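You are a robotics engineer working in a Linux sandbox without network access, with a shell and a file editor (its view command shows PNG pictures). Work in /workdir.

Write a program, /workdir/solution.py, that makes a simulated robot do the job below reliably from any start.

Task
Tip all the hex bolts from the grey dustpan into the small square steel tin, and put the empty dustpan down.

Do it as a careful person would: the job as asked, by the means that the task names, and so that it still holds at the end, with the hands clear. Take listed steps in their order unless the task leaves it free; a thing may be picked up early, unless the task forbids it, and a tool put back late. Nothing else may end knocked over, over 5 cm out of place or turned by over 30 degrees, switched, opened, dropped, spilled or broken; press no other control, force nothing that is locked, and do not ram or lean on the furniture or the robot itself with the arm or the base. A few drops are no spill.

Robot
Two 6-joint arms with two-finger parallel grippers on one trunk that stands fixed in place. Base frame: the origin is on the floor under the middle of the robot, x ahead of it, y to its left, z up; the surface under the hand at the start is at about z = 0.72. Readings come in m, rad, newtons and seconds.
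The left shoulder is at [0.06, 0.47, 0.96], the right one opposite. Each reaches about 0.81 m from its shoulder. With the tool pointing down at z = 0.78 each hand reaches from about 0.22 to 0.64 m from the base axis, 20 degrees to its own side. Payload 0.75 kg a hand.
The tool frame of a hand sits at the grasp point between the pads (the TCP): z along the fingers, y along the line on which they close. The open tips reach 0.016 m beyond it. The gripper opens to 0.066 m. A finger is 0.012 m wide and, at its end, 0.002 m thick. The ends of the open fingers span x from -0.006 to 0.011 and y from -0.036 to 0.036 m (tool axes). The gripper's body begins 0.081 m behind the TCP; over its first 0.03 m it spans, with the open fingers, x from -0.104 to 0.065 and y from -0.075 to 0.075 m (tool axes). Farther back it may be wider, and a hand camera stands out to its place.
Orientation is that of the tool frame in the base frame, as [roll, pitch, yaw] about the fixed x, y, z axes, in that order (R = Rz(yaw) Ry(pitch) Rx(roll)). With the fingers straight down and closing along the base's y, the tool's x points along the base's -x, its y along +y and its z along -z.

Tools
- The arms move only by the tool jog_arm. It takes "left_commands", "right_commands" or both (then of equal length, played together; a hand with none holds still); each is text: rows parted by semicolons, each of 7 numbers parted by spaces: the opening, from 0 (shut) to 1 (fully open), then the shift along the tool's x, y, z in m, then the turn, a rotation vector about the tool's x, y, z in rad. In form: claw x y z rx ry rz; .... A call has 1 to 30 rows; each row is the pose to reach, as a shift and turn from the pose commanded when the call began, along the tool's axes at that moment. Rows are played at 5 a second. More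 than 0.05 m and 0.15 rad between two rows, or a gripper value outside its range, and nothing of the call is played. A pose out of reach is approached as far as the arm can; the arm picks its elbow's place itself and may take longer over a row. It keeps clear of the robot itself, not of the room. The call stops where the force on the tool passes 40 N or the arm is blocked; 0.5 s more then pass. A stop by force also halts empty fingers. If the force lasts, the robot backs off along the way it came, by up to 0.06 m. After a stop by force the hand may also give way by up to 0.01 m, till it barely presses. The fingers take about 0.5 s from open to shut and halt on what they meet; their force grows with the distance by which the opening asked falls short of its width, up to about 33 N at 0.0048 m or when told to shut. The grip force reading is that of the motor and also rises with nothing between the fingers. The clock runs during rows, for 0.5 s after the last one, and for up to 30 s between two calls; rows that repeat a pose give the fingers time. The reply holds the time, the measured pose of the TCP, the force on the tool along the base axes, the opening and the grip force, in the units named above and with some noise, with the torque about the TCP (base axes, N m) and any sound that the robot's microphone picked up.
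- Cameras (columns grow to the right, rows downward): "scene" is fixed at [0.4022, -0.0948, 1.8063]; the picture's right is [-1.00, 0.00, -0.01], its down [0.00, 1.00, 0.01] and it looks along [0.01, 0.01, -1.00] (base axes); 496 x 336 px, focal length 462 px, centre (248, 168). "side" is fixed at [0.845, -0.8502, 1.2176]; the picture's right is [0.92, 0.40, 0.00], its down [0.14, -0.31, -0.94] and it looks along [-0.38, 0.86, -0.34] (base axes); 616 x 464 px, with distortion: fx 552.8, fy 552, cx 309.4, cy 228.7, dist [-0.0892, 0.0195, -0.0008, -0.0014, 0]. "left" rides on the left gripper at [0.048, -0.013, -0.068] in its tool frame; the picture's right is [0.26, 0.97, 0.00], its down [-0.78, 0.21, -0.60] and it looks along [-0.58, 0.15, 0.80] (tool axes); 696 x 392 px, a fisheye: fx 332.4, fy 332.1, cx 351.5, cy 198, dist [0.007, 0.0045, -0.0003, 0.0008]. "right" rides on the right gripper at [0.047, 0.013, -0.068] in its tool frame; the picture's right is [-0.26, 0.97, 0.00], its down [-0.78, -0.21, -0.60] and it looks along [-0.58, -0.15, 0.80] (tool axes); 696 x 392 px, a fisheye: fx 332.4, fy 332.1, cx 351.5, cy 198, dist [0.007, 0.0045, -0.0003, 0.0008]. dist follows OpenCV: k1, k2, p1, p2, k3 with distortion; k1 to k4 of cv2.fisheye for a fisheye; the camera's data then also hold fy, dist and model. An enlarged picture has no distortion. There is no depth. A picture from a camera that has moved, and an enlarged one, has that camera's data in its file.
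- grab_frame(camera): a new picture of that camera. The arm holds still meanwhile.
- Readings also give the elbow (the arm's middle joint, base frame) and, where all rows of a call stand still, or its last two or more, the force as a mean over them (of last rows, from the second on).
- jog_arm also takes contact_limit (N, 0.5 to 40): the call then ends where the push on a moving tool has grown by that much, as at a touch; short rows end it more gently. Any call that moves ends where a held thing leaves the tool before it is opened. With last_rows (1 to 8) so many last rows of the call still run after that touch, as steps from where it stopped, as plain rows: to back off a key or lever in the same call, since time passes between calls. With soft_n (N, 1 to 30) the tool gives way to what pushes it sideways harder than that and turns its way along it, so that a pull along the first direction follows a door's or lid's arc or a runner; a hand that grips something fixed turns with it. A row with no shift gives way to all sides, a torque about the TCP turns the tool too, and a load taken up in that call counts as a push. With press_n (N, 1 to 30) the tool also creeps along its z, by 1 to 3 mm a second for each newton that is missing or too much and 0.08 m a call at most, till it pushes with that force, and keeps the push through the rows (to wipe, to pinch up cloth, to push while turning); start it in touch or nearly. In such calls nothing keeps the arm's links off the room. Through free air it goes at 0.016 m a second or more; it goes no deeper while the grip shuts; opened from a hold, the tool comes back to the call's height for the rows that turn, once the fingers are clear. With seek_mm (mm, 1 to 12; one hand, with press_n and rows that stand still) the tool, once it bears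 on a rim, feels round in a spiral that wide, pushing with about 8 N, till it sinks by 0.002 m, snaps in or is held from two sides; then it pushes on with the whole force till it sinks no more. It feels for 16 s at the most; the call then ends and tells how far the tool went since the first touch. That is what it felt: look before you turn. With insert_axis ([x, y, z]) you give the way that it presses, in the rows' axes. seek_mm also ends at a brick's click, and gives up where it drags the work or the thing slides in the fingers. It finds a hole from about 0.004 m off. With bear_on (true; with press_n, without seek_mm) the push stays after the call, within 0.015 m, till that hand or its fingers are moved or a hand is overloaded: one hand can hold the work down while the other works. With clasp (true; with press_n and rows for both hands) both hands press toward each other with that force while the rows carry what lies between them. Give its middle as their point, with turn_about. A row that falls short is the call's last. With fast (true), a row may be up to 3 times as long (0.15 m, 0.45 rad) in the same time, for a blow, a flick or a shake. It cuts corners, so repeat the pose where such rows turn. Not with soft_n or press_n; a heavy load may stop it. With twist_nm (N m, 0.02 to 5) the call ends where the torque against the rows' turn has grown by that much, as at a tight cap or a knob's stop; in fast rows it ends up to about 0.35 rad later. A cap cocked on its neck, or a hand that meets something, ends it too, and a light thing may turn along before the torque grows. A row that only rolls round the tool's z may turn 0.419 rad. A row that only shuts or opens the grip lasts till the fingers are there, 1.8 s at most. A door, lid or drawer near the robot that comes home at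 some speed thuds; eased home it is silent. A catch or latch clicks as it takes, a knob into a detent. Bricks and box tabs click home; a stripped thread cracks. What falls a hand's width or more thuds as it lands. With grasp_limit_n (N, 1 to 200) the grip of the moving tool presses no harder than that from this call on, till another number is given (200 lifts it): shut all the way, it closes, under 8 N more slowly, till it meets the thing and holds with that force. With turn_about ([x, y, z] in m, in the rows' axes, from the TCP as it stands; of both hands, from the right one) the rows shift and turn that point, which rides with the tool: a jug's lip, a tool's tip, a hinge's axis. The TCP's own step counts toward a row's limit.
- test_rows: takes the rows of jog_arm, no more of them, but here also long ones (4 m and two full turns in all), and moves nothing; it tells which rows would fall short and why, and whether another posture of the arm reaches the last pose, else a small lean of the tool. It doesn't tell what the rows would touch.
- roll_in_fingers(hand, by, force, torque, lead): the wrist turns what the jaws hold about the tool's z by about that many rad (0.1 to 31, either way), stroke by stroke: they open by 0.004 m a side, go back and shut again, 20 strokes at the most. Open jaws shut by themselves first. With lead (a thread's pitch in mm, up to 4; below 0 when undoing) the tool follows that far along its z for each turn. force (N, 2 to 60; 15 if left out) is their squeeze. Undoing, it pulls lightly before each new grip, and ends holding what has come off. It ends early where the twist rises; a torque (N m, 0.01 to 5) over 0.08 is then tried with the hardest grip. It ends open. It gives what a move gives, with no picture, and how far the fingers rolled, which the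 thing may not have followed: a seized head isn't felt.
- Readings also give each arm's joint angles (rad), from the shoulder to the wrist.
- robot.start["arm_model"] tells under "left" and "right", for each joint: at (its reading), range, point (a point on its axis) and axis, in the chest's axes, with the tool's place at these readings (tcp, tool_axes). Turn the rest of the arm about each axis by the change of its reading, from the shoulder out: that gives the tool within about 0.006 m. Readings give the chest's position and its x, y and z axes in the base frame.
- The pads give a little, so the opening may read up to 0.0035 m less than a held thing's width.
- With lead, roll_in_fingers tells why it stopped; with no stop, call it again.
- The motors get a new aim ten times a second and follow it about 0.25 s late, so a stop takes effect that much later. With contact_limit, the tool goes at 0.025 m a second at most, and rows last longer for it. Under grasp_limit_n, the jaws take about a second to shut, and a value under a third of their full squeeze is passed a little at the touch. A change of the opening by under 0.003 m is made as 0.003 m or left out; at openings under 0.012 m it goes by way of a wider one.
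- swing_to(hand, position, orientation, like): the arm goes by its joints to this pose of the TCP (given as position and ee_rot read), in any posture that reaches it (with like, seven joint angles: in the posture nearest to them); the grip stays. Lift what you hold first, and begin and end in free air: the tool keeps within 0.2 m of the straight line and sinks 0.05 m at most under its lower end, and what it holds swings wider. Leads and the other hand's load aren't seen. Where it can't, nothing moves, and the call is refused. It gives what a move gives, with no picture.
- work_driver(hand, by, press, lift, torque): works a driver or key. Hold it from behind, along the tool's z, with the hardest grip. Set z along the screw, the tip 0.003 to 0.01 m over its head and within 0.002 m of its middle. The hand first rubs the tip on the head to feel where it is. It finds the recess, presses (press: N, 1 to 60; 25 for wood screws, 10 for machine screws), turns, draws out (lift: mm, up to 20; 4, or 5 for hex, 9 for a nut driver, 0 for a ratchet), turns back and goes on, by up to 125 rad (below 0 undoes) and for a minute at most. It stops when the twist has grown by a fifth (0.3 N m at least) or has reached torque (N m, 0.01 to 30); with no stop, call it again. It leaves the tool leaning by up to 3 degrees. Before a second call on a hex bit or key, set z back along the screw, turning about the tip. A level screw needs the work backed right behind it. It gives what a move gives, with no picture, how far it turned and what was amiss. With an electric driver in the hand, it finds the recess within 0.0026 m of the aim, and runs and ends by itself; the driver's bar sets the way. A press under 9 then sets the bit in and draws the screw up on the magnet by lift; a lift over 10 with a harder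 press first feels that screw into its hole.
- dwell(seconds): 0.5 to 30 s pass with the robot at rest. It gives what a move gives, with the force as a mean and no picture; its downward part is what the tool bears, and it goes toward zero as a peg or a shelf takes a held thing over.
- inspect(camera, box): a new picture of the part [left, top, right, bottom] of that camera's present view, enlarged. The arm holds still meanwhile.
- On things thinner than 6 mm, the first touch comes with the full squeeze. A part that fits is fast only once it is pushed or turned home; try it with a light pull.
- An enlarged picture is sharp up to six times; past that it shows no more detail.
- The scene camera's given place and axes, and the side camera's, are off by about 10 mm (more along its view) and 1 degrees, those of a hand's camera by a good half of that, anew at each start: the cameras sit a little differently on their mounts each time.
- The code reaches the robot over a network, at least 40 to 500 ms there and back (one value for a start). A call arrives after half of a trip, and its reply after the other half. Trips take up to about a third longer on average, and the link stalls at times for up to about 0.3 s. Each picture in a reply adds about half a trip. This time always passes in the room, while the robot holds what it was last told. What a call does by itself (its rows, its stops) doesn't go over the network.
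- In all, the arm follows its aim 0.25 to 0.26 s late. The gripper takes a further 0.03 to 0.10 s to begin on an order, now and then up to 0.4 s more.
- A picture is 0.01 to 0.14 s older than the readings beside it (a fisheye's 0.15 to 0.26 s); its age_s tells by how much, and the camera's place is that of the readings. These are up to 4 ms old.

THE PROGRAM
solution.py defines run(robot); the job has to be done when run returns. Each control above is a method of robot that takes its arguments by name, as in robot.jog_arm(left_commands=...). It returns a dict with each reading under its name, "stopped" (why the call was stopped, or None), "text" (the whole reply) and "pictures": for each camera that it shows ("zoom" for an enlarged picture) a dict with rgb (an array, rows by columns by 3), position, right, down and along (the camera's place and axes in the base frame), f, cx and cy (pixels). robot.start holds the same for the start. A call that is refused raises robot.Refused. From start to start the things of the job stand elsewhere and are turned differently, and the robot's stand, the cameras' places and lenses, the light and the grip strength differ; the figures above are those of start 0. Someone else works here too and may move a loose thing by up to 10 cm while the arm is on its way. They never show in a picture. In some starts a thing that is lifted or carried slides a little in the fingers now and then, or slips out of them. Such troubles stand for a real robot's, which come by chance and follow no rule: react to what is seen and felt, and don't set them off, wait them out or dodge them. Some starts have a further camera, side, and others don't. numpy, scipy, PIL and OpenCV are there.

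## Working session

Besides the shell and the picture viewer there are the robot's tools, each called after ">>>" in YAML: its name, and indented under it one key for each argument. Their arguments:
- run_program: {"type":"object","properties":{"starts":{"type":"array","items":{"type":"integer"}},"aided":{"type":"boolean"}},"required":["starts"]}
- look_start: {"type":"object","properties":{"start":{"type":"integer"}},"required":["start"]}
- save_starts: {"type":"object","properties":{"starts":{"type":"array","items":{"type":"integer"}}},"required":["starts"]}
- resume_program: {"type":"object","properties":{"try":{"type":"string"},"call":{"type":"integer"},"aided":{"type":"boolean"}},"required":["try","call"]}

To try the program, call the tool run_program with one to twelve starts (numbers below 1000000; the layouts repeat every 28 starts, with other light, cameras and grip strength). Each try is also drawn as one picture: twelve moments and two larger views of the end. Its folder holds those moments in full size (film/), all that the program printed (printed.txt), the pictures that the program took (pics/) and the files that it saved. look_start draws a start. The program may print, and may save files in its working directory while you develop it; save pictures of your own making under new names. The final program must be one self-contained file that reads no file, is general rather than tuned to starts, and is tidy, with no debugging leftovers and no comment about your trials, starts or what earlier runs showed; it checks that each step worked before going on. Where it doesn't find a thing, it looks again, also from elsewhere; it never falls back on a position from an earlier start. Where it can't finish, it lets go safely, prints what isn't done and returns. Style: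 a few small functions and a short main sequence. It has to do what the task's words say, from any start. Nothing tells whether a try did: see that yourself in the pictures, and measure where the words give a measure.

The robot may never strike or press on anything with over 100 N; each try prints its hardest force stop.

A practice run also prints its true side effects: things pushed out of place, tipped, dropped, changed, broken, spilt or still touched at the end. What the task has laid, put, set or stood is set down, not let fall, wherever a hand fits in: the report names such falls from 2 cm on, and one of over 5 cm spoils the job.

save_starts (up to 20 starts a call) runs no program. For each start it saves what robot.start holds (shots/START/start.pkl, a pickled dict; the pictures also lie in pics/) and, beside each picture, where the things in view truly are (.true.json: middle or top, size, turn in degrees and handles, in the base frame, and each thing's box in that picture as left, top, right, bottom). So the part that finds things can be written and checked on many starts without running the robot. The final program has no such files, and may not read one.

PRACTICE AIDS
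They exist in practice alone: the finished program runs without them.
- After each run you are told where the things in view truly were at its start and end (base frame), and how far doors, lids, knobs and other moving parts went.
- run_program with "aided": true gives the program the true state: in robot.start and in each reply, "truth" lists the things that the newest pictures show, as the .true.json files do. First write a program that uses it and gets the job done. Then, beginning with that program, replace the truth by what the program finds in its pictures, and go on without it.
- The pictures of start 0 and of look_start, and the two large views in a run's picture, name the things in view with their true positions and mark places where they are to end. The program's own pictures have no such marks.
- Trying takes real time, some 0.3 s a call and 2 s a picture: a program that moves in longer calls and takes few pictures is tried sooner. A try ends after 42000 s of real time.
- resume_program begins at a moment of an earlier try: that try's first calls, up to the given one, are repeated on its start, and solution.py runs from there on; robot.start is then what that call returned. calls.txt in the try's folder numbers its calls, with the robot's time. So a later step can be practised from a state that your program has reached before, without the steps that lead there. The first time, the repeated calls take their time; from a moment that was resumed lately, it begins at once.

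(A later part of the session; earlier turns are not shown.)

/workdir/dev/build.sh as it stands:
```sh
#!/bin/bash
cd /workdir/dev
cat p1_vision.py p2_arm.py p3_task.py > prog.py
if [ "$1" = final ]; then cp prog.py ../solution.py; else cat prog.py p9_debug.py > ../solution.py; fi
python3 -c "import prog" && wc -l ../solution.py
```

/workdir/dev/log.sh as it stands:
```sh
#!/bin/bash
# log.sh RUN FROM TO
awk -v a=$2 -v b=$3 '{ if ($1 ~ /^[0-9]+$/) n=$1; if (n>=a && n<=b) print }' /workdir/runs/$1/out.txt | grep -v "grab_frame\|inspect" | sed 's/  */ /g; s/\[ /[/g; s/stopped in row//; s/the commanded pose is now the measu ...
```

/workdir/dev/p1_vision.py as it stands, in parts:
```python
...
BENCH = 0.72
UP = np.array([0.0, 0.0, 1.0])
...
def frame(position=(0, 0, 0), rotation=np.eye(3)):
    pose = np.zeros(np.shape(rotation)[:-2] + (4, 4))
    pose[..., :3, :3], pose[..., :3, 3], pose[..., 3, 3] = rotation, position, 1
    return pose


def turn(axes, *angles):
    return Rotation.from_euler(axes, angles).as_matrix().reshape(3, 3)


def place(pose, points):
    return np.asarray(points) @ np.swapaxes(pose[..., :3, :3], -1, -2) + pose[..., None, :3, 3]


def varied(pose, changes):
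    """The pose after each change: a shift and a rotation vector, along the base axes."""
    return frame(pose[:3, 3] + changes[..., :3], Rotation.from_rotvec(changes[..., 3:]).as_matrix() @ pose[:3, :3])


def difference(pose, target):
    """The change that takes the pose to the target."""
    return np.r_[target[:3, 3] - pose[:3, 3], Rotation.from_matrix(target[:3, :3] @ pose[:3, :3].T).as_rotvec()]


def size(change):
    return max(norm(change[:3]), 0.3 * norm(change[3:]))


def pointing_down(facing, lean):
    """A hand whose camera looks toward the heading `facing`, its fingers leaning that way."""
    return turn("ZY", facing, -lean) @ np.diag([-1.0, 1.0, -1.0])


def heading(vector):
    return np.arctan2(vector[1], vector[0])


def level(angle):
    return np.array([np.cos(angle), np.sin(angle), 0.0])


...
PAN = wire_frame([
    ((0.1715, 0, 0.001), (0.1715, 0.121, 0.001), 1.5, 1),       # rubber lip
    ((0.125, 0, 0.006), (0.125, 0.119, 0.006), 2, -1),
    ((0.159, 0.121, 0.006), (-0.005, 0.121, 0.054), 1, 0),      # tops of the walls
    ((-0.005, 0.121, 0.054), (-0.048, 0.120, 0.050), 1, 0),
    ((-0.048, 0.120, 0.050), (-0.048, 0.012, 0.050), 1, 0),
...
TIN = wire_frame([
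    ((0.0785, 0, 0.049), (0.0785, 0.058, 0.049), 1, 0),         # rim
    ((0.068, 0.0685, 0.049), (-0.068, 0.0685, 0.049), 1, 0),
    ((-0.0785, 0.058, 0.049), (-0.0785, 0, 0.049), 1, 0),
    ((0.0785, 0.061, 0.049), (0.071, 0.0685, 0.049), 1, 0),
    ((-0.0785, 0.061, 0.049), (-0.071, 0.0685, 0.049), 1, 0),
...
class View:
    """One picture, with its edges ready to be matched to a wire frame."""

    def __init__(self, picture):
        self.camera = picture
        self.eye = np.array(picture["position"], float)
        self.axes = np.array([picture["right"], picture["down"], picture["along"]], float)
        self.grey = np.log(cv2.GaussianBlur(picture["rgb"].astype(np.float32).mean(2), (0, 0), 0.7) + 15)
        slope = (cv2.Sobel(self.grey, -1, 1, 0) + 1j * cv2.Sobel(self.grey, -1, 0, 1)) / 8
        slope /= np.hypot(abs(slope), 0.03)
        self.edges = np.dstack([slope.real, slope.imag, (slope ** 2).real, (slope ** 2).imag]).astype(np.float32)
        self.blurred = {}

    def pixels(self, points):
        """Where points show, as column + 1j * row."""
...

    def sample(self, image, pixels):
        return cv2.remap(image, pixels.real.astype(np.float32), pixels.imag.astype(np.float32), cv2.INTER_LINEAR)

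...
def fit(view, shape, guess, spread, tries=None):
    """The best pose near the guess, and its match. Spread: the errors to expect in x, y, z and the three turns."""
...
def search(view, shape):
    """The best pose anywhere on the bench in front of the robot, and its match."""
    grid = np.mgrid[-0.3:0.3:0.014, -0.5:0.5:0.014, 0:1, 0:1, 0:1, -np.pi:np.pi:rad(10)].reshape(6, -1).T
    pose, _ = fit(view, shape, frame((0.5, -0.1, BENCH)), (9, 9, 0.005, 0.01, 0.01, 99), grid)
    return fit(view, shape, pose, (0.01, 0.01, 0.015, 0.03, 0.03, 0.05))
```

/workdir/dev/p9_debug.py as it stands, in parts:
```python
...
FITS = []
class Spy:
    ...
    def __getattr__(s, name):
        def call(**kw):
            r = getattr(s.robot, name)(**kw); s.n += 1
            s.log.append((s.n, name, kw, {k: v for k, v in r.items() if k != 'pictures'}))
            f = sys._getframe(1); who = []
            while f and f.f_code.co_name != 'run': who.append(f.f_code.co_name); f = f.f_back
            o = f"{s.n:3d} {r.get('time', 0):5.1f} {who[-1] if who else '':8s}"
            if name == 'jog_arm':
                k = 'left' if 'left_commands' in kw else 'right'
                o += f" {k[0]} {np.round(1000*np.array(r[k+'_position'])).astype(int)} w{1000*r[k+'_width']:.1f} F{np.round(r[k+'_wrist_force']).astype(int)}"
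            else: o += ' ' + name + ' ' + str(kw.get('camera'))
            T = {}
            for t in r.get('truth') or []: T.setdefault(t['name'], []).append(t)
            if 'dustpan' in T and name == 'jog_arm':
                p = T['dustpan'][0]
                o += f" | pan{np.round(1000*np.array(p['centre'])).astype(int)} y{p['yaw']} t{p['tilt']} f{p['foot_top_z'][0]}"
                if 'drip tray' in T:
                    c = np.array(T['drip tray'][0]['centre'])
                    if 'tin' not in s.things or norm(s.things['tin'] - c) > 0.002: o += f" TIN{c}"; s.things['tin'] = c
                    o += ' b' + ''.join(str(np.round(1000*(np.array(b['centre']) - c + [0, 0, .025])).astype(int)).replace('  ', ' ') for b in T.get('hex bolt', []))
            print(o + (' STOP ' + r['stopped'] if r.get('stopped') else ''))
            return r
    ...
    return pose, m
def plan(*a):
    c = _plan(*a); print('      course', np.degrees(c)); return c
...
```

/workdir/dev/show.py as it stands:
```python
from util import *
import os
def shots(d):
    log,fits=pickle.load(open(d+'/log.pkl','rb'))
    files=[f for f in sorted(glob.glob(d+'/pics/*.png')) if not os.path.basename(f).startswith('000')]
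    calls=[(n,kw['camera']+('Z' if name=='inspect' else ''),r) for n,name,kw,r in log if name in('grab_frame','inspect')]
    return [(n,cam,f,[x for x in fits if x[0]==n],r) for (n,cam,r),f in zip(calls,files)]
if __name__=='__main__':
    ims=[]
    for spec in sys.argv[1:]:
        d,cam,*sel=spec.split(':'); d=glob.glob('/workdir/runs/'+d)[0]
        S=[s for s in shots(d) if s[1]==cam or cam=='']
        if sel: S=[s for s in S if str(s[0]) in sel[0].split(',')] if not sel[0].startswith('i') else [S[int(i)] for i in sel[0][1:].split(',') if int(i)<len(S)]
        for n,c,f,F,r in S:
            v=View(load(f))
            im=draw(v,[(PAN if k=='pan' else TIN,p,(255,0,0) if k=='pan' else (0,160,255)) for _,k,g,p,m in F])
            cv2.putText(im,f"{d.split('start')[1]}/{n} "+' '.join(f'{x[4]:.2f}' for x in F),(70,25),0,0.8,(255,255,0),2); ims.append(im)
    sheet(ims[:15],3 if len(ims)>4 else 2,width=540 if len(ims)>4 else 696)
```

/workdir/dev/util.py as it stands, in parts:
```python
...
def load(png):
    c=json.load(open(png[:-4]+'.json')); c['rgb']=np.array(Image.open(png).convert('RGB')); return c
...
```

```bash
cd /workdir/dev; cp p3_task.py old_p3.py; cat >> p1_vision.py <<'EOF'


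def look(robot, camera):
    return View(robot.grab_frame(camera=camera)["pictures"][camera], camera)


def bolt_spots(robot, view, pose, xs, ys):
    """The points of this patch of a floor that show a bolt in a close-up: bolts have corners, ribs and rims don't."""
    x, y = np.meshgrid(np.arange(*xs, 0.001), np.arange(*ys, 0.001))
    patch = place(pose, np.dstack([x, y, np.full_like(x, 0.005)]))
    at = view.pixels(patch)
    box = np.clip([at.real.min() - 6, at.imag.min() - 6, at.real.max() + 6, at.imag.max() + 6], 0, view.grey.shape[::-1] * 2)
    close = View(robot.inspect(camera=view.name, box=[int(v) for v in box])["pictures"]["zoom"], view.name)
    flat = cv2.GaussianBlur(close.sample(close.grey, close.pixels(patch), np.nan), (7, 7), 1.2)
    return patch[cv2.cornerMinEigenVal(flat, 11) > 0.01]
EOF
python3 - <<'EOF'
s=open('p1_vision.py').read()
s=s.replace('''    def __init__(self, picture):
        self.camera = picture''','''    def __init__(self, picture, name=None):
        self.camera, self.name = picture, name''')
s=s.replace('''    def sample(self, image, pixels):
        return cv2.remap(image, pixels.real.astype(np.float32), pixels.imag.astype(np.float32), cv2.INTER_LINEAR)''','''    def sample(self, image, pixels, outside=0):
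        columns, rows = pixels.real.astype(np.float32), pixels.imag.astype(np.float32)
        return cv2.remap(image, columns, rows, cv2.INTER_LINEAR, borderValue=outside)''')
open('p1_vision.py','w').write(s)
EOF
cat > p2_arm.py <<'EOF'


# ---------------------------------------------------------------- moving

class Trouble(Exception):
    """A step has not worked."""


class Arm:
    """One arm. It steers a frame that rides with the tool (tip): the TCP itself, or a place on what it holds."""

    def __init__(self, robot, side):
        self.robot, self.side, self.opening, self.tip = robot, side, 1.0, frame()
        self.read(robot.start)
        self.aim = self.pose
        camera = View(robot.start["pictures"][side])
        self.mount = inv(self.pose) @ frame(camera.eye, camera.axes.T)

    def read(self, reply):
        self.pose = frame(reply[self.side + "_position"], turn("xyz", *reply[self.side + "_ee_rot"]))
        self.width = reply[self.side + "_width"]

    def holds(self):
        return self.opening == 0 and 0.0015 < self.width < 0.012

    def jog(self, change, step=0.025, rows=1):
        """Change the commanded pose (aim) of the tip, starting and stopping softly."""
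        count = int(np.clip(np.ceil(size(change) / step), rows, 30))
        shares = (1 - np.cos(np.linspace(0, np.pi, count + 1)[1:])) / 2
        aims = varied(self.aim @ self.tip, np.outer(shares, change)) @ inv(self.tip)
        text = "; ".join(" ".join(f"{v:.5f}" for v in (self.opening, *difference(frame(), inv(self.aim) @ aim)))
                         for aim in aims)
        reply = self.robot.jog_arm(**{self.side + "_commands": text})
        self.read(reply)
        self.aim = self.pose if reply["stopped"] else aims[-1]
        if reply["stopped"]:
            raise Trouble(reply["stopped"])

    def reach(self, target, step=0.025, within=0.005):
        """Bring the tip to the target. The soft joints trail their aim, so go on by what is still missing."""
        for _ in range(6):
            self.jog(difference(self.pose @ self.tip, target), step)
            miss = size(difference(self.pose @ self.tip, target))
            if miss < within or size(difference(self.pose, self.aim)) > 0.045:
                break
        if miss > within + 0.02:
            raise Trouble(f"the {self.side} hand does not get to its place")

    def grip(self, opening):
        self.opening = opening
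        self.jog(np.zeros(6), rows=4)

    def look_at(self, eye, point):
        along = (point - eye) / norm(point - eye)
        right = level(heading(along) + np.pi / 2)
        self.reach(frame(eye, np.c_[right, np.cross(along, right), along]) @ inv(self.mount), within=0.035)
        return look(self.robot, self.side)

    def park(self):
        side = 1 if self.side == "left" else -1
        self.reach(frame((0.33, 0.46 * side, 1.08), pointing_down(0, 0)), within=0.04)
EOF
cat > p3_task.py <<'EOF'


# ---------------------------------------------------------------- the job

SHOULDER = np.array([0.06, -0.47, 0.96])
GRIP = frame((-0.008, 0.119, 0.026), pointing_down(np.pi, rad(25)))     # the right hand on the pan's side wall
OVERLOOK = frame((0.20, 0.05, 0.22), pointing_down(np.pi, 0))
BACK = frame((0, 0, -0.10))
SPOUT = frame((0.160, -0.105, 0))                                       # the far corner of the lip
HULL = np.vstack([[(u, v, 0) for u in (0.1715, -0.048) for v in (0.121, -0.121)], (-0.1715, 0, 0.05),
                  place(GRIP, [(x, y, -0.08) for x in (-0.1, 0.065) for y in (-0.075, 0.075)]),
                  place(GRIP, [(x, y, -0.24) for x in (-0.04, 0.04) for y in (-0.04, 0.04)])])
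TILTS = rad([0, 10, 18, 25, 32, 40, 50, 60, 72, 84, 96])
CARRY = BENCH + 0.115


def on_bench(pose):
    return frame((*pose[:2, 3], BENCH), turn("z", heading(pose[:3, 0])))


def survey(robot):
    view = look(robot, "scene")
    (pan, pan_match), (tin, tin_match) = search(view, PAN), search(view, TIN)
    if min(pan_match, tin_match) < 0.4:
        raise Trouble("the dustpan or the tin is not to be seen")
    in_pan = bolt_spots(robot, view, pan, (-0.022, 0.165), (-0.11, 0.11))
    in_tin = bolt_spots(robot, view, tin, (-0.062, 0.062), (-0.054, 0.054))
    return on_bench(pan), on_bench(tin), len(in_pan), len(in_tin)


def take(robot, right, pan):
    right.opening = 0.85
    right.reach(pan @ OVERLOOK, within=0.04)
    seen, match = fit(look(robot, "right"), PAN, pan, (0.03, 0.03, 0.02, 0.06, 0.06, 0.08))
    if match < 0.45:
        raise Trouble("the dustpan is not where it was")
    hand = right.pose[:3, 3]
    seen[:3, 3] = hand + pan[:3, :3] @ seen[:3, :3].T @ (seen[:3, 3] - hand)
    right.reach(seen @ GRIP @ BACK, within=0.01)
    near, match = fit(look(robot, "right"), PAN, seen, (0.012, 0.012, 0.008, 0.025, 0.025, 0.03))
    target = near @ GRIP
    target[2, 3] = BENCH + GRIP[2, 3]
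    right.reach(target, 0.015, 0.004)
    right.grip(0)
    look(robot, "right")
    if not right.holds():
        raise Trouble("the fingers have missed the dustpan's wall")
    right.tip = inv(GRIP) @ SPOUT
    return on_bench(right.pose @ inv(GRIP))


def tilted(spot, facing, tilt=rad(-3), roll=rad(6)):
    return frame(spot, turn("ZXY", facing, roll, tilt))


def pouring(tin, course, tilt):
    """The spout's pose at this tilt. The bolts leave fastest at a low tilt, so it then keeps short of the middle."""
    facing = np.interp(tilt, TILTS[[0, -1]], course)
    short, height = np.interp(tilt, rad([25, 70]), [0.025, 0.005]), np.interp(tilt, rad([0, 20]), [0.095, 0.075])
    spot = tin[:3, 3] - short * level(course[0] - rad(20)) + height * UP
    return tilted(spot, facing, tilt, np.interp(tilt, rad([0, 20, 45, 96]), rad([6, 9, 16, 34])))


def plan(tin, home):
    def risk(course):
        pans = np.array([pouring(tin, course, tilt) for tilt in TILTS[::2]]) @ inv(SPOUT)
        wrists, (x, _, z) = place(pans @ GRIP, [(0, 0, -0.2)])[:, 0], place(pans, HULL).T
        stretch = 0.58 - norm(wrists - SHOULDER, axis=1).max()
        bend = ((pans[-1] @ GRIP)[:3, 3] - wrists[-1]) @ level(heading(wrists[-1] - SHOULDER) - np.pi / 2)
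        stand = np.maximum(x - 0.2, z - 0.86).min()
        clutter = np.maximum(home[0, 3] + 0.195 - x, z - 1.01).min()
        return np.exp(-np.array([stretch, bend - 0.04, stand, clutter - 0.02]) / (0.03, 0.02, 0.02, 0.02)).sum() + 0.05 * np.ptp(course)
    return min((rad([a, b]) for a in range(100, 200, 5) for b in range(a, 230, 5)), key=risk)


class Watch:
    """The left hand's camera, held still on the tin."""

    def __init__(self, left, tin):
        self.robot, self.tin = left.robot, tin
        eye = np.maximum(tin[:3, 3] + (-0.22, 0.27, 0.45), (0.2, -1, 0))
        self.view = left.look_at(eye, tin[:3, 3] + (0, -0.09, 0.12))
        self.tin_seen, self.match = fit(self.view, TIN, tin, (0.035, 0.035, 0.02, 0.06, 0.06, 0.08))
        if self.match < 0.5:
            raise Trouble("the tin is not where it was")

    def update(self, right):
        """Measure where the pan hangs in the hand and where the tin stands from there. Gives the pan as seen."""
        self.view, to_seen = look(self.robot, "left"), self.tin_seen @ inv(self.tin)
        if self.view.match(TIN, self.tin_seen[None], 2)[0] < 0.3 * self.match:
            moved, match = fit(self.view, TIN, self.tin_seen, (0.06, 0.06, 0.003, 0.01, 0.01, 0.8))
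            self.tin = on_bench(inv(to_seen) @ moved) if match > 0.4 else self.tin
            raise Trouble("the tin has moved")
        guess = to_seen @ right.pose @ right.tip @ inv(SPOUT)
        seen, match = fit(self.view, PAN, guess, (0.02, 0.02, 0.015, 0.08, 0.08, 0.08))
        if match < 0.33:
            return None
        pan = inv(to_seen) @ seen
        shift = frame(right.pose[:3, 3] - (pan @ GRIP)[:3, 3])
        self.tin, right.tip = shift @ self.tin, inv(right.pose) @ shift @ pan @ SPOUT
        return seen


def gather(right, watch, pan):
    """Lift the pan and roll it, so that the bolts slide against the far wall."""
    aside = 0.035 * level(heading(pan[:3, 3] - watch.tin[:3, 3])) + (-0.02, 0, 0)
    spot, facing = (pan @ SPOUT)[:3, 3] + aside, heading(pan[:3, 0])
    right.reach(frame(0.3 * aside + 0.035 * UP) @ pan @ SPOUT, 0.008, 0.015)
    for roll in rad([28, 38]):
        right.reach(tilted(spot + 0.055 * UP, facing, roll=roll), 0.012, 0.015)
        right.reach(tilted(spot + 0.10 * UP, facing), 0.012, 0.025)
        seen = watch.update(right)
        if seen is None:
            raise Trouble("the dustpan is not to be seen in the hand")
        if not len(bolt_spots(watch.robot, watch.view, seen, (-0.02, 0.115), (-0.045, 0.10))):
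            return
    raise Trouble("the bolts do not gather")


def carry(right, target):
    """Level the pan at a height that clears the tin, and move it over the target."""
    now = right.pose @ right.tip
    for pose, facing in ((now, heading(now[:3, 1]) - np.pi / 2), (target, heading(target[:3, 0]))):
        right.reach(tilted((*pose[:2, 3], CARRY), facing), 0.012, 0.012)


def pour(right, watch, course):
    carry(right, pouring(watch.tin, course, 0))
    for tilt in TILTS:
        if watch.update(right) is None and tilt < rad(30):
            raise Trouble("the dustpan is not to be seen over the tin")
        right.reach(pouring(watch.tin, course, tilt), 0.012, 0.008)
    watch.update(right)
    for tilt in rad([60, 25]):
        right.reach(frame(0.03 * UP) @ pouring(watch.tin, course, tilt), 0.015, 0.02)


def put_down(right, home, tin):
    away = level(heading(home[:3, 3] - tin[:3, 3]))
    while (abs(place(inv(home) @ tin, TIN[:, :3]))[:, :2] < (0.19, 0.14)).all(1).any():
        home = frame(0.005 * away) @ home
    carry(right, frame(0.02 * away + (-0.02, 0, 0)) @ home @ SPOUT)
    right.tip = frame()
    right.reach(frame(0.04 * UP) @ home @ GRIP, 0.012, 0.012)
    right.reach(home @ GRIP, 0.006)


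def let_go(right):
    right.tip = frame()
    if right.opening == 0:
        right.grip(0.7)
    if right.pose[2, 3] < BENCH + 0.15:
        right.reach(right.pose @ BACK, 0.015, 0.04)


def run(robot):
    left, right = Arm(robot, "left"), Arm(robot, "right")
    home, poured = None, False
    for attempt in range(6):
        try:
            left.park()
            right.park()
            pan, tin, in_pan, in_tin = survey(robot)
            if in_tin and not in_pan:
                return
            watch = Watch(left, tin)
            pan = take(robot, right, pan)
            home = pan if home is None else home
            gather(right, watch, pan)
            pour(right, watch, plan(tin, home))
        except Trouble as trouble:
            print(trouble)
        try:
            if right.holds():
                put_down(right, home, watch.tin)
        except Trouble as trouble:
            print(trouble)
        let_go(right)
    print("not done")
EOF
python3 - <<'EOF'
s=open('p9_debug.py').read()
s=s.replace("def plan(*a):","""_spots = bolt_spots
def bolt_spots(robot, view, pose, xs, ys):
    r = _spots(robot, view, pose, xs, ys); FITS.append((SPY.n, 'spots', (xs, ys), pose, len(r))); print('      spots', len(r)); return r
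def plan(*a):""")
open('p9_debug.py','w').write(s)
s=open('show.py').read()
s=s.replace("for _,k,g,p,m in F])","for _,k,g,p,m in F if k!='spots'])")
open('show.py','w').write(s)
EOF
cat > summ.py <<'EOF'
from util import *
import re
for pat in sys.argv[1:]:
  for d in sorted(glob.glob('/workdir/runs/'+pat+'*'),key=lambda d:(d.split('_')[0],int(d.split('start')[1]))):
    try: log,fits=pickle.load(open(d+'/log.pkl','rb'))
    except Exception as e: print(d,'no log'); continue
    txt=open(d+'/out.txt').read().split('\n'); o=f"{d.split('/')[-1]:>16} n{log[-1][0]}"
    T={}; hist=[]
    for n,name,kw,r in log:
        C={}
        for t in r.get('truth') or []: C.setdefault(t['name'],[]).append(t)
        T.update(C)
        if 'drip tray' in C: hist.append((n,np.array(C['drip tray'][0]['centre']),C['drip tray'][0]['yaw']))
    if T:
        tin=T['drip tray'][0]; P=frame((*tin['centre'][:2],.72),turn('z',rad(tin['yaw']))); B=place(inv(P),[b['centre'] for b in T['hex bolt']])
        o+=f" in{((abs(B[:,0])<.078)&(abs(B[:,1])<.068)&(B[:,2]<.05)).sum()}/{len(B)} tilt{T['dustpan'][0]['tilt']}"
        o+=' tinmoves'+str([(b[0],int(1000*norm(a[1]-b[1])),int(b[2]-a[2])) for a,b in zip(hist,hist[1:]) if norm(a[1]-b[1])>0.0012 or abs(a[2]-b[2])>1]).replace(' ','')
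    m=[f[4] for f in fits if f[1]=='pan' and f[4]>0.27]
    o+=f" minpan{min(m):.2f} spots{[f[4] for f in fits if f[1]=='spots']}".replace(', ',',')
    last=''
    for l in txt:
        if re.match(r'\s*\d+ ',l): last=l.split()[0]+':'+l.split()[2]
        elif l and not l.startswith(' '): o+=f" [{last} {'SLIP' if 'left the tool' in l else 'FORCE' if 'force' in l else l[:40]}]"
    print(o)
EOF
./build.sh
```

```text
478 ../solution.py
```

>>> run_program:
  starts: [11,15,16,17,18,19,20,21,23,24,25,27]
  aided: true

```text
start 11: the program ran to its end; ended at 106 s after 62 calls; force stops 0; side effects: none; picture: runs/012_start11/film.png
truly, at the start (base frame, m): dustpan middle [0.548, -0.3, 0.752], turned 180.0 degrees; drip tray middle [0.476, -0.069, 0.745], turned 102.0 degrees; hex bolt middle [0.51, -0.33, 0.73], turned 180.0 degrees; hex bolt middle [0.51, -0.31, 0.73], turned 180.0 degrees; hex bolt middle [0.51, -0.29, 0.73], turned 180.0 degrees; brass priming plug middle [0.58, 0.14, 0.73], turned 180.0 degrees
truly, at the end (base frame, m): dustpan middle [0.552, -0.304, 0.752], turned 179.0 degrees; drip tray middle [0.476, -0.069, 0.745], turned 102.0 degrees; hex bolt middle [0.467, -0.05, 0.729], turned -95.0 degrees; hex bolt middle [0.434, -0.041, 0.728], turned 105.0 degrees; hex bolt middle [0.42, -0.054, 0.728], turned 111.0 degrees; pressure gauge middle [0.65, -0.562, 0.801], turned -90.0 degrees; pressure gauge middle [0.59, 0.389, 0.732], turned 180.0 degrees; far cover screw middle [0.65, 0.5, 0.779], slid to 0.0 (shut 0.0, open 0.007)
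truly, parts that move: far cover screw slides from 0 (shut) to 7 (open) mm: 0 at the start, 0 to 0 on the way, 0 at the end

start 15: the program ran to its end; ended at 108 s after 63 calls; force stops 0; side effects: none; picture: runs/012_start15/film.png
truly, at the start (base frame, m): dustpan middle [0.548, -0.25, 0.752], turned -180.0 degrees; drip tray middle [0.389, 0.02, 0.745], turned -112.0 degrees; hex bolt middle [0.51, -0.28, 0.73], turned 180.0 degrees; hex bolt middle [0.51, -0.26, 0.73], turned -180.0 degrees; hex bolt middle [0.51, -0.24, 0.73], turned -180.0 degrees; brass priming plug middle [0.58, 0.19, 0.73], turned -180.0 degrees
truly, at the end (base frame, m): dustpan middle [0.552, -0.252, 0.752], turned 179.0 degrees; drip tray middle [0.389, 0.02, 0.745], turned -112.0 degrees; hex bolt middle [0.347, 0.068, 0.729], turned 86.0 degrees; hex bolt middle [0.347, -0.024, 0.729], turned 29.0 degrees; hex bolt middle [0.37, 0.073, 0.729], turned -108.0 degrees; pressure gauge middle [0.65, -0.512, 0.801], turned -90.0 degrees; pressure gauge middle [0.59, 0.439, 0.732], turned -180.0 degrees

start 16: the program ran to its end; ended at 112 s after 63 calls; force stops 0; side effects: none; picture: runs/012_start16/film.png
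truly, at the start (base frame, m): dustpan middle [0.598, -0.25, 0.752], turned 180.0 degrees; drip tray middle [0.577, -0.007, 0.745], turned 109.0 degrees; hex bolt middle [0.56, -0.28, 0.73], turned 180.0 degrees; hex bolt middle [0.56, -0.26, 0.73], turned 180.0 degrees; hex bolt middle [0.56, -0.24, 0.73], turned 180.0 degrees
truly, at the end (base frame, m): dustpan middle [0.598, -0.247, 0.752], turned -180.0 degrees; drip tray middle [0.577, -0.007, 0.745], turned 109.0 degrees; hex bolt middle [0.531, -0.003, 0.728], turned -177.0 degrees; hex bolt middle [0.521, 0.015, 0.728], turned -158.0 degrees; hex bolt middle [0.551, 0.047, 0.73], turned 7.0 degrees

start 17: the program ran to its end; ended at 125 s after 66 calls; force stops 0; side effects: none; picture: runs/012_start17/film.png
truly, at the start (base frame, m): dustpan middle [0.598, -0.25, 0.752], turned 180.0 degrees; drip tray middle [0.431, 0.066, 0.745], turned 24.0 degrees; hex bolt middle [0.56, -0.28, 0.73], turned 180.0 degrees; hex bolt middle [0.56, -0.26, 0.73], turned 180.0 degrees; hex bolt middle [0.56, -0.24, 0.73], turned 180.0 degrees; brass priming plug middle [0.63, 0.19, 0.73], turned 180.0 degrees
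truly, at the end (base frame, m): dustpan middle [0.598, -0.251, 0.752], turned 178.0 degrees; drip tray middle [0.431, 0.066, 0.745], turned 24.0 degrees; hex bolt middle [0.381, 0.077, 0.729], turned -165.0 degrees; hex bolt middle [0.355, 0.071, 0.73], turned -69.0 degrees; hex bolt middle [0.382, 0.095, 0.729], turned -160.0 degrees

start 18: the program ran to its end; ended at 116 s after 70 calls; force stops 0; side effects: none; picture: runs/012_start18/film.png
truly, at the start (base frame, m): dustpan middle [0.598, -0.25, 0.752], turned 180.0 degrees; drip tray middle [0.392, 0.129, 0.745], turned 61.0 degrees; hex bolt middle [0.56, -0.28, 0.73], turned 180.0 degrees; hex bolt middle [0.56, -0.26, 0.73], turned 180.0 degrees; hex bolt middle [0.56, -0.24, 0.73], turned 180.0 degrees
truly, at the end (base frame, m): dustpan middle [0.594, -0.258, 0.752], turned 179.0 degrees; drip tray middle [0.392, 0.129, 0.745], turned 61.0 degrees; hex bolt middle [0.358, 0.111, 0.73], turned 164.0 degrees; hex bolt middle [0.327, 0.126, 0.731], turned -126.0 degrees; hex bolt middle [0.355, 0.135, 0.73], turned -152.0 degrees

start 19: the program ran to its end; ended at 112 s after 68 calls; force stops 0; side effects: kit bolt on the floor; picture: runs/012_start19/film.png
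truly, at the start (base frame, m): dustpan middle [0.548, -0.25, 0.752], turned 180.0 degrees; drip tray middle [0.323, 0.079, 0.745], turned -167.0 degrees; hex bolt middle [0.51, -0.28, 0.73], turned 180.0 degrees; hex bolt middle [0.51, -0.26, 0.73], turned 180.0 degrees; hex bolt middle [0.51, -0.24, 0.73], turned 180.0 degrees; brass priming plug middle [0.58, 0.19, 0.73], turned 180.0 degrees
truly, at the end (base frame, m): dustpan middle [0.532, -0.243, 0.752], turned 174.0 degrees; drip tray middle [0.323, 0.079, 0.745], turned -167.0 degrees; hex bolt middle [0.337, 0.03, 0.73], turned 34.0 degrees; hex bolt middle [0.308, -0.1, 0.004], turned -172.0 degrees; hex bolt middle [0.292, 0.089, 0.729], turned -78.0 degrees; pressure gauge middle [0.65, -0.512, 0.801], turned -90.0 degrees; pressure gauge middle [0.59, 0.439, 0.732], turned 180.0 degrees

start 20: the program ran to its end; ended at 154 s after 88 calls; force stops 0; side effects: none; picture: runs/012_start20/film.png
truly, at the start (base frame, m): dustpan middle [0.498, -0.3, 0.752], turned -180.0 degrees; drip tray middle [0.317, 0.092, 0.745], turned -75.0 degrees; hex bolt middle [0.46, -0.33, 0.73], turned 180.0 degrees; hex bolt middle [0.46, -0.31, 0.73], turned -180.0 degrees; hex bolt middle [0.46, -0.29, 0.73], turned -180.0 degrees; pressure gauge middle [0.6, -0.562, 0.801], turned -90.0 degrees; brass priming plug middle [0.53, 0.14, 0.73], turned -180.0 degrees
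truly, at the end (base frame, m): dustpan middle [0.511, -0.312, 0.752], turned 179.0 degrees; drip tray middle [0.317, 0.092, 0.745], turned -75.0 degrees; hex bolt middle [0.274, 0.128, 0.73], turned 177.0 degrees; hex bolt middle [0.283, 0.069, 0.73], turned -62.0 degrees; hex bolt middle [0.308, 0.06, 0.729], turned -80.0 degrees; pressure gauge middle [0.6, -0.562, 0.801], turned -90.0 degrees; far cover screw middle [0.6, 0.5, 0.779], slid to 0.0 (shut 0.0, open 0.007); pressure gauge middle [0.54, 0.389, 0.732], turned -180.0 degrees; near cover screw middle [0.6, 0.62, 0.779], slid to 0.0 (shut 0.0, open 0.007); terminal box middle [0.6, 0.56, 0.745], turned -90.0 degrees
truly, parts that move: far cover screw slides from 0 (shut) to 7 (open) mm: 0 at the start, 0 to 0 on the way, 0 at the end; near cover screw slides from 0 (shut) to 7 (open) mm: 0 at the start, 0 to 0 on the way, 0 at the end

start 21: the program ran to its end; ended at 115 s after 70 calls; force stops 0; side effects: none; picture: runs/012_start21/film.png
truly, at the start (base frame, m): dustpan middle [0.548, -0.2, 0.752], turned 180.0 degrees; drip tray middle [0.357, 0.154, 0.745], turned 53.0 degrees; hex bolt middle [0.51, -0.23, 0.73], turned 180.0 degrees; hex bolt middle [0.51, -0.21, 0.73], turned 180.0 degrees; hex bolt middle [0.51, -0.19, 0.73], turned 180.0 degrees; brass priming plug middle [0.58, 0.24, 0.73], turned 180.0 degrees; pressure gauge middle [0.65, -0.462, 0.801], turned -90.0 degrees
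truly, at the end (base frame, m): dustpan middle [0.552, -0.2, 0.752], turned 180.0 degrees; drip tray middle [0.357, 0.154, 0.745], turned 53.0 degrees; hex bolt middle [0.305, 0.141, 0.729], turned 109.0 degrees; hex bolt middle [0.291, 0.129, 0.729], turned -47.0 degrees; hex bolt middle [0.312, 0.169, 0.731], turned -11.0 degrees; pressure gauge middle [0.65, -0.462, 0.801], turned -90.0 degrees; pressure gauge middle [0.59, 0.489, 0.732], turned 180.0 degrees

start 23: the program ran to its end; ended at 120 s after 62 calls; force stops 0; side effects: none; picture: runs/012_start23/film.png
truly, at the start (base frame, m): dustpan middle [0.598, -0.25, 0.752], turned 180.0 degrees; drip tray middle [0.458, -0.009, 0.745], turned 158.0 degrees; hex bolt middle [0.56, -0.28, 0.73], turned 180.0 degrees; hex bolt middle [0.56, -0.26, 0.73], turned 180.0 degrees; hex bolt middle [0.56, -0.24, 0.73], turned 180.0 degrees; brass priming plug middle [0.63, 0.19, 0.73], turned 180.0 degrees
truly, at the end (base frame, m): dustpan middle [0.602, -0.26, 0.752], turned 179.0 degrees; drip tray middle [0.458, -0.009, 0.745], turned 158.0 degrees; hex bolt middle [0.391, 0.01, 0.733], turned 82.0 degrees; hex bolt middle [0.448, 0.004, 0.729], turned 90.0 degrees; hex bolt middle [0.411, 0.019, 0.73], turned 144.0 degrees

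start 24: the program ran to its end; ended at 103 s after 66 calls; force stops 0; side effects: none; picture: runs/012_start24/film.png
truly, at the start (base frame, m): dustpan middle [0.598, -0.3, 0.752], turned -180.0 degrees; drip tray middle [0.408, -0.061, 0.745], turned 177.0 degrees; hex bolt middle [0.56, -0.33, 0.73], turned 180.0 degrees; hex bolt middle [0.56, -0.31, 0.73], turned -180.0 degrees; hex bolt middle [0.56, -0.29, 0.73], turned -180.0 degrees
truly, at the end (base frame, m): dustpan middle [0.599, -0.3, 0.752], turned 179.0 degrees; drip tray middle [0.407, -0.061, 0.745], turned 178.0 degrees; hex bolt middle [0.344, -0.028, 0.744], turned 155.0 degrees; hex bolt middle [0.367, -0.002, 0.729], turned -7.0 degrees; hex bolt middle [0.411, -0.055, 0.73], turned 33.0 degrees

start 25: the program ran to its end; ended at 236 s after 122 calls; force stops 0; side effects: none; picture: runs/012_start25/film.png
truly, at the start (base frame, m): dustpan middle [0.498, -0.3, 0.752], turned -180.0 degrees; drip tray middle [0.385, -0.034, 0.745], turned 158.0 degrees; hex bolt middle [0.46, -0.33, 0.73], turned 180.0 degrees; hex bolt middle [0.46, -0.31, 0.73], turned -180.0 degrees; hex bolt middle [0.46, -0.29, 0.73], turned -180.0 degrees; brass priming plug middle [0.53, 0.14, 0.73], turned -180.0 degrees; pressure gauge middle [0.6, -0.562, 0.801], turned -90.0 degrees
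truly, at the end (base frame, m): dustpan middle [0.499, -0.297, 0.752], turned -180.0 degrees; drip tray middle [0.385, -0.034, 0.745], turned 158.0 degrees; hex bolt middle [0.318, -0.029, 0.731], turned 91.0 degrees; hex bolt middle [0.358, 0.019, 0.73], turned -60.0 degrees; hex bolt middle [0.358, -0.024, 0.729], turned -151.0 degrees; pressure gauge middle [0.6, -0.562, 0.801], turned -90.0 degrees; pressure gauge middle [0.54, 0.389, 0.732], turned -180.0 degrees; terminal box middle [0.6, 0.56, 0.745], turned -90.0 degrees; brass priming plug middle [0.6, -0.64, 0.77], turned -90.0 degrees

start 27: the program ran to its end; ended at 135 s after 64 calls; force stops 0; side effects: none; picture: runs/012_start27/film.png
truly, at the start (base frame, m): dustpan middle [0.548, -0.25, 0.752], turned 180.0 degrees; drip tray middle [0.514, 0.028, 0.745], turned -135.0 degrees; hex bolt middle [0.51, -0.28, 0.73], turned 180.0 degrees; hex bolt middle [0.51, -0.26, 0.73], turned 180.0 degrees; hex bolt middle [0.51, -0.24, 0.73], turned 180.0 degrees
truly, at the end (base frame, m): dustpan middle [0.544, -0.249, 0.752], turned 180.0 degrees; drip tray middle [0.514, 0.028, 0.745], turned -135.0 degrees; hex bolt middle [0.471, 0.042, 0.731], turned 119.0 degrees; hex bolt middle [0.501, 0.066, 0.731], turned 77.0 degrees; hex bolt middle [0.45, 0.027, 0.729], turned -37.0 degrees; pressure gauge middle [0.65, -0.512, 0.801], turned -90.0 degrees; pressure gauge middle [0.59, 0.439, 0.732], turned 180.0 degrees; far cover screw middle [0.65, 0.55, 0.779], slid to 0.0 (shut 0.0, open 0.007)
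truly, parts that move: far cover screw slides from 0 (shut) to 7 (open) mm: 0 at the start, 0 to 0 on the way, 0 at the end
```

```bash
cd /workdir/dev; python3 summ.py 012
```

```text
     012_start11 n62 in3/3 tilt0 tinmoves[] minpan0.53 spots[376,0,0,0,709]
     012_start15 n63 in3/3 tilt0 tinmoves[] minpan0.56 spots[637,0,0,0,355]
     012_start16 n63 in3/3 tilt0 tinmoves[] minpan0.58 spots[602,0,0,0,268]
     012_start17 n66 in3/3 tilt0 tinmoves[] minpan0.59 spots[646,0,0,0,152]
     012_start18 n70 in3/3 tilt0 tinmoves[] minpan0.62 spots[612,0,0,0,263]
     012_start19 n68 in2/3 tilt0 tinmoves[] minpan0.37 spots[531,0,0,0,743]
     012_start20 n88 in3/3 tilt0 tinmoves[] minpan0.57 spots[559,0,533,0,0,0,749] [17:gather SLIP]
     012_start21 n70 in3/3 tilt0 tinmoves[] minpan0.30 spots[567,0,0,0,449]
     012_start23 n62 in3/3 tilt0 tinmoves[] minpan0.59 spots[588,0,0,0,584]
     012_start24 n66 in3/3 tilt0 tinmoves[] minpan0.51 spots[280,0,0,0,459]
     012_start25 n122 in3/3 tilt0 tinmoves[] minpan0.57 spots[303,0,0,0,0,0,0,841]
     012_start27 n64 in3/3 tilt0 tinmoves[] minpan0.47 spots[312,0,0,0,845]
```

```bash
cd /workdir/dev; ./log.sh 012_start19 10 60 140 | grep -v spots; echo; ./log.sh 012_start25 55 68 140
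```

```text
 10 20.7 take r [504 -367 828] w56.1 | pan[548 -250 752] y180.0 t0 f0.72 b[187 -359 10][187 -339 10][187 -319 10]
 fit pan 0.18 at[551 -253 718] ypr[179 2 0] d[1 0 2][1 0 1]
 12 23.4 take r [557 -370 747] w56.1 | pan[548 -250 752] y180.0 t0 f0.72 b[187 -359 10][187 -339 10][187 -319 10]
 13 25.2 take r [559 -371 747] w2.6 | pan[550 -257 752] y179.0 t0 f0.72 b[188 -364 10][189 -345 10][189 -324 10]
 15 27.0 gather r [552 -381 759] w2.6 | pan[539 -266 752] y179.0 t0 f0.72 b[178 -373 10][178 -353 10][178 -332 10]
 16 28.2 gather r [560 -381 776] w2.6 | pan[546 -266 762] y180.0 t3 f0.72 b[185 -374 21][186 -354 20][186 -334 19]
 17 31.2 gather r [569 -363 900] w3.5 | pan[555 -271 823] y179.0 t35 f0.724 b[212 -279 27][210 -268 21][154 -268 20]
 18 33.8 gather r [564 -394 860] w3.7 | pan[553 -280 824] y177.0 t13 f0.764 b[212 -264 60][210 -252 58][154 -250 57]
 fit pan 0.55 at[568 -269 785] ypr[177 1 12] d[-18 8 -45][-6 -2 0]
 course [165. 175.]
 21 36.2 pour r [560 -402 869] w3.7 | pan[549 -284 848] y177.0 t7 f0.796 b[207 -263 95][205 -251 95][149 -249 96]
 22 40.9 pour r [453 -200 899] w3.7 | pan[473 -86 872] y163.0 t9 f0.819 b[157 -65 115][158 -54 114][104 -38 113]
 23 41.9 pour r [451 -193 882] w3.7 | pan[469 -79 857] y164.0 t8 f0.806 b[151 -57 102][152 -45 101][98 -30 102]
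 fit pan 0.45 at[479 -66 823] ypr[164 -1 7] d[-4 -2 6][-2 2 0]
 25 43.8 pour r [451 -198 871] w3.7 | pan[470 -84 846] y164.0 t8 f0.793 b[153 -63 90][154 -51 89][100 -36 87]
 26 44.7 pour r [451 -196 880] w3.7 | pan[471 -82 857] y164.0 t7 f0.803 b[154 -60 103][156 -48 102][101 -33 100]
 fit pan 0.43 at[481 -66 823] ypr[164 2 5] d[0 2 -1][0 0 0]
 28 47.1 pour r [452 -187 910] w3.7 | pan[469 -76 881] y168.0 t16 f0.793 b[152 -57 120][153 -45 118][99 -33 105]
 fit pan 0.49 at[490 -72 843] ypr[167 13 8] d[9 -13 -6][-1 -1 -1]
 30 49.3 pour r [442 -168 934] w3.7 | pan[457 -57 901] y171.0 t22 f0.793 b[104 -26 121][141 -28 134][67 -16 107]
 fit pan 0.51 at[484 -61 861] ypr[169 22 10] d[4 -8 -4][-2 -1 0]
 32 51.4 pour r [430 -154 954] w3.7 | pan[443 -45 915] y175.0 t31 f0.782 b[94 -19 125][128 -18 143][59 -12 105]
 33 52.3 pour r [431 -152 958] w3.7 | pan[445 -43 920] y175.0 t31 f0.787 b[96 -16 131][130 -15 149][62 -9 110]
 fit pan 0.50 at[477 -52 877] ypr[174 31 14] d[4 -6 -6][-3 -3 1]
 35 54.2 pour r [418 -133 982] w3.7 | pan[431 -24 943] y176.0 t34 f0.804 b[84 2 152][116 4 172][50 8 130]
 fit pan 0.52 at[465 -34 901] ypr[175 34 14] d[1 -2 -1][0 0 0]
 37 56.5 pour r [404 -115 1010] w3.1 | pan[409 -8 969] y-176.0 t41 f0.814 b[-9 -6 126][59 16 171][28 15 145]
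 fit pan 0.49 at[444 -10 935] ypr[-177 42 16] d[-8 9 10][2 0 4]
 39 58.9 pour r [382 -100 1049] w2.9 | pan[395 4 998] y-171.0 t51 f0.82 b[14 -49 10][58 20 188][32 16 158]
 40 59.8 pour r [383 -96 1033] w2.9 | pan[396 5 979] y-170.0 t52 f0.8 b[14 -49 10][59 20 168][32 16 138]
 fit pan 0.55 at[430 2 954] ypr[-169 49 25] d[-1 -1 4][1 1 2]
 42 62.2 pour r [354 -68 1045] w2.9 | pan[370 28 982] y-157.0 t61 f0.785 b[14 -49 10][44 32 160][22 23 127]
 fit pan 0.58 at[407 22 960] ypr[-158 56 35] d[0 -4 1][3 0 2]
 44 64.9 pour r [321 -32 1071] w2.6 | pan[343 57 997] y-135.0 t74 f0.788 b[14 -49 10][31 47 166][17 33 131]
 fit pan 0.62 at[383 48 982] ypr[-135 62 57] d[4 -5 3][1 1 0]
 46 67.7 pour r [285 0 1085] w2.6 | pan[311 82 1003] y-107.0 t86 f0.791 b[14 -49 10][12 62 167][5 42 133]
 fit pan 0.69 at[353 80 993] ypr[-105 60 85] d[5 4 4][-1 0 -1]
 48 70.3 pour r [249 12 1080] w2.6 | pan[276 89 994] y-85.0 t96 f0.781 b[14 -49 10][-34 57 141][-21 35 111]
 fit pan 0.37 at[321 93 985] ypr[-83 59 101] d[4 1 1][3 2 1]
 50 74.5 pour r [328 -53 1058] w2.6 | pan[347 34 980] y-147.0 t66 f0.775 b[14 -49 10][-15 -179 -716][-31 10 9]
 51 75.6 pour r [334 -56 1078] w2.6 | pan[353 35 1005] y-151.0 t65 f0.803 b[14 -49 10][-15 -179 -716][-31 10 9]
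 52 79.0 pour r [396 -133 990] w2.6 | pan[412 -26 945] y173.0 t30 f0.813 b[14 -49 10][-15 -179 -716][-31 10 9]
 53 82.2 put_down r [416 -157 894] w3.3 | pan[430 -43 865] y166.0 t10 f0.81 b[14 -49 10][-15 -179 -716][-31 10 9]
 54 83.1 put_down r [416 -157 874] w3.3 | pan[428 -43 841] y166.0 t12 f0.783 b[14 -49 10][-15 -179 -716][-31 10 9]
 55 88.3 put_down r [552 -381 872] w3.3 | pan[535 -264 842] y-180.0 t11 f0.775 b[14 -49 10][-15 -179 -716][-31 10 9]
 56 90.5 put_down r [568 -369 794] w2.6 | pan[554 -254 783] y179.0 t11 f0.72 b[14 -49 10][-15 -179 -716][-31 10 9]
 57 92.8 put_down r [567 -369 759] w2.6 | pan[555 -254 752] y179.0 t0 f0.72 b[14 -49 10][-15 -179 -716][-31 10 9]
 58 94.0 put_down r [567 -369 759] w2.9 | pan[555 -254 752] y179.0 t0 f0.72 b[14 -49 10][-15 -179 -716][-31 10 9]
 59 95.2 put_down r [565 -369 751] w2.6 | pan[554 -254 752] y179.0 t0 f0.72 b[14 -49 10][-15 -179 -716][-31 10 9]
 60 96.3 put_down r [564 -368 748] w2.9 | pan[554 -254 752] y179.0 t0 f0.72 b[14 -49 10][-15 -179 -716][-31 10 9]

 55 104.2 put_down r [502 -419 797] w3.4 | pan[508 -295 790] y179.0 t9 f0.727 b[64 -149 30][105 -150 34][24 -148 26]
 56 105.6 put_down r [497 -421 786] w3.4 | pan[503 -296 779] y178.0 t7 f0.722 b[59 -150 21][99 -151 25][18 -149 19]
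 57 108.0 put_down r [493 -423 747] w2.6 | pan[498 -298 752] y179.0 t0 f0.72 b[51 -149 11][91 -154 10][10 -148 11]
 58 109.2 put_down r [496 -422 747] w2.6 | pan[499 -297 752] y179.0 t0 f0.72 b[50 -149 11][90 -153 10][10 -148 11]
 59 111.8 let_go r [495 -421 746] w46.6 | pan[499 -297 752] y179.0 t0 f0.72 b[50 -149 11][90 -153 10][10 -149 11]
 60 114.0 let_go r [452 -422 827] w46.6 | pan[499 -297 752] y179.0 t0 f0.72 b[50 -149 11][90 -153 10][10 -149 11]
 61 118.5 park l [329 454 1077] w66.0 | pan[499 -297 752] y179.0 t0 f0.72 b[50 -149 11][90 -153 10][10 -149 11]
 62 121.8 park r [332 -461 1079] w46.6 | pan[499 -297 752] y179.0 t0 f0.72 b[50 -149 11][90 -153 10][10 -149 11]
 fit pan 0.70 at[478 -269 710] ypr[-179 0 -1] d[-1 2 -7][1 0 0]
 fit tin 0.81 at[361 -4 712] ypr[159 -1 -1] d[-1 3 -5][1 1 0]
 spots 0
 spots 0
 66 130.6 __init__ l [227 214 1120] w66.0 | pan[499 -297 752] y179.0 t0 f0.72 b[50 -149 11][90 -153 10][10 -149 11]
 fit tin 0.71 at[389 -3 719] ypr[159 0 -1] d[28 1 -1][1 0 1]
 68 134.3 take r [278 -321 952] w56.4 | pan[499 -297 752] y179.0 t0 f0.72 b[50 -149 11][90 -153 10][10 -149 11]
```

```bash
cd /workdir/dev; python3 show.py 012_start19:right:i2 012_start19:left:i1,2,3,4,5,6,7,8 012_start25:sceneZ:i2,3,5
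```

```text
(no output)
```

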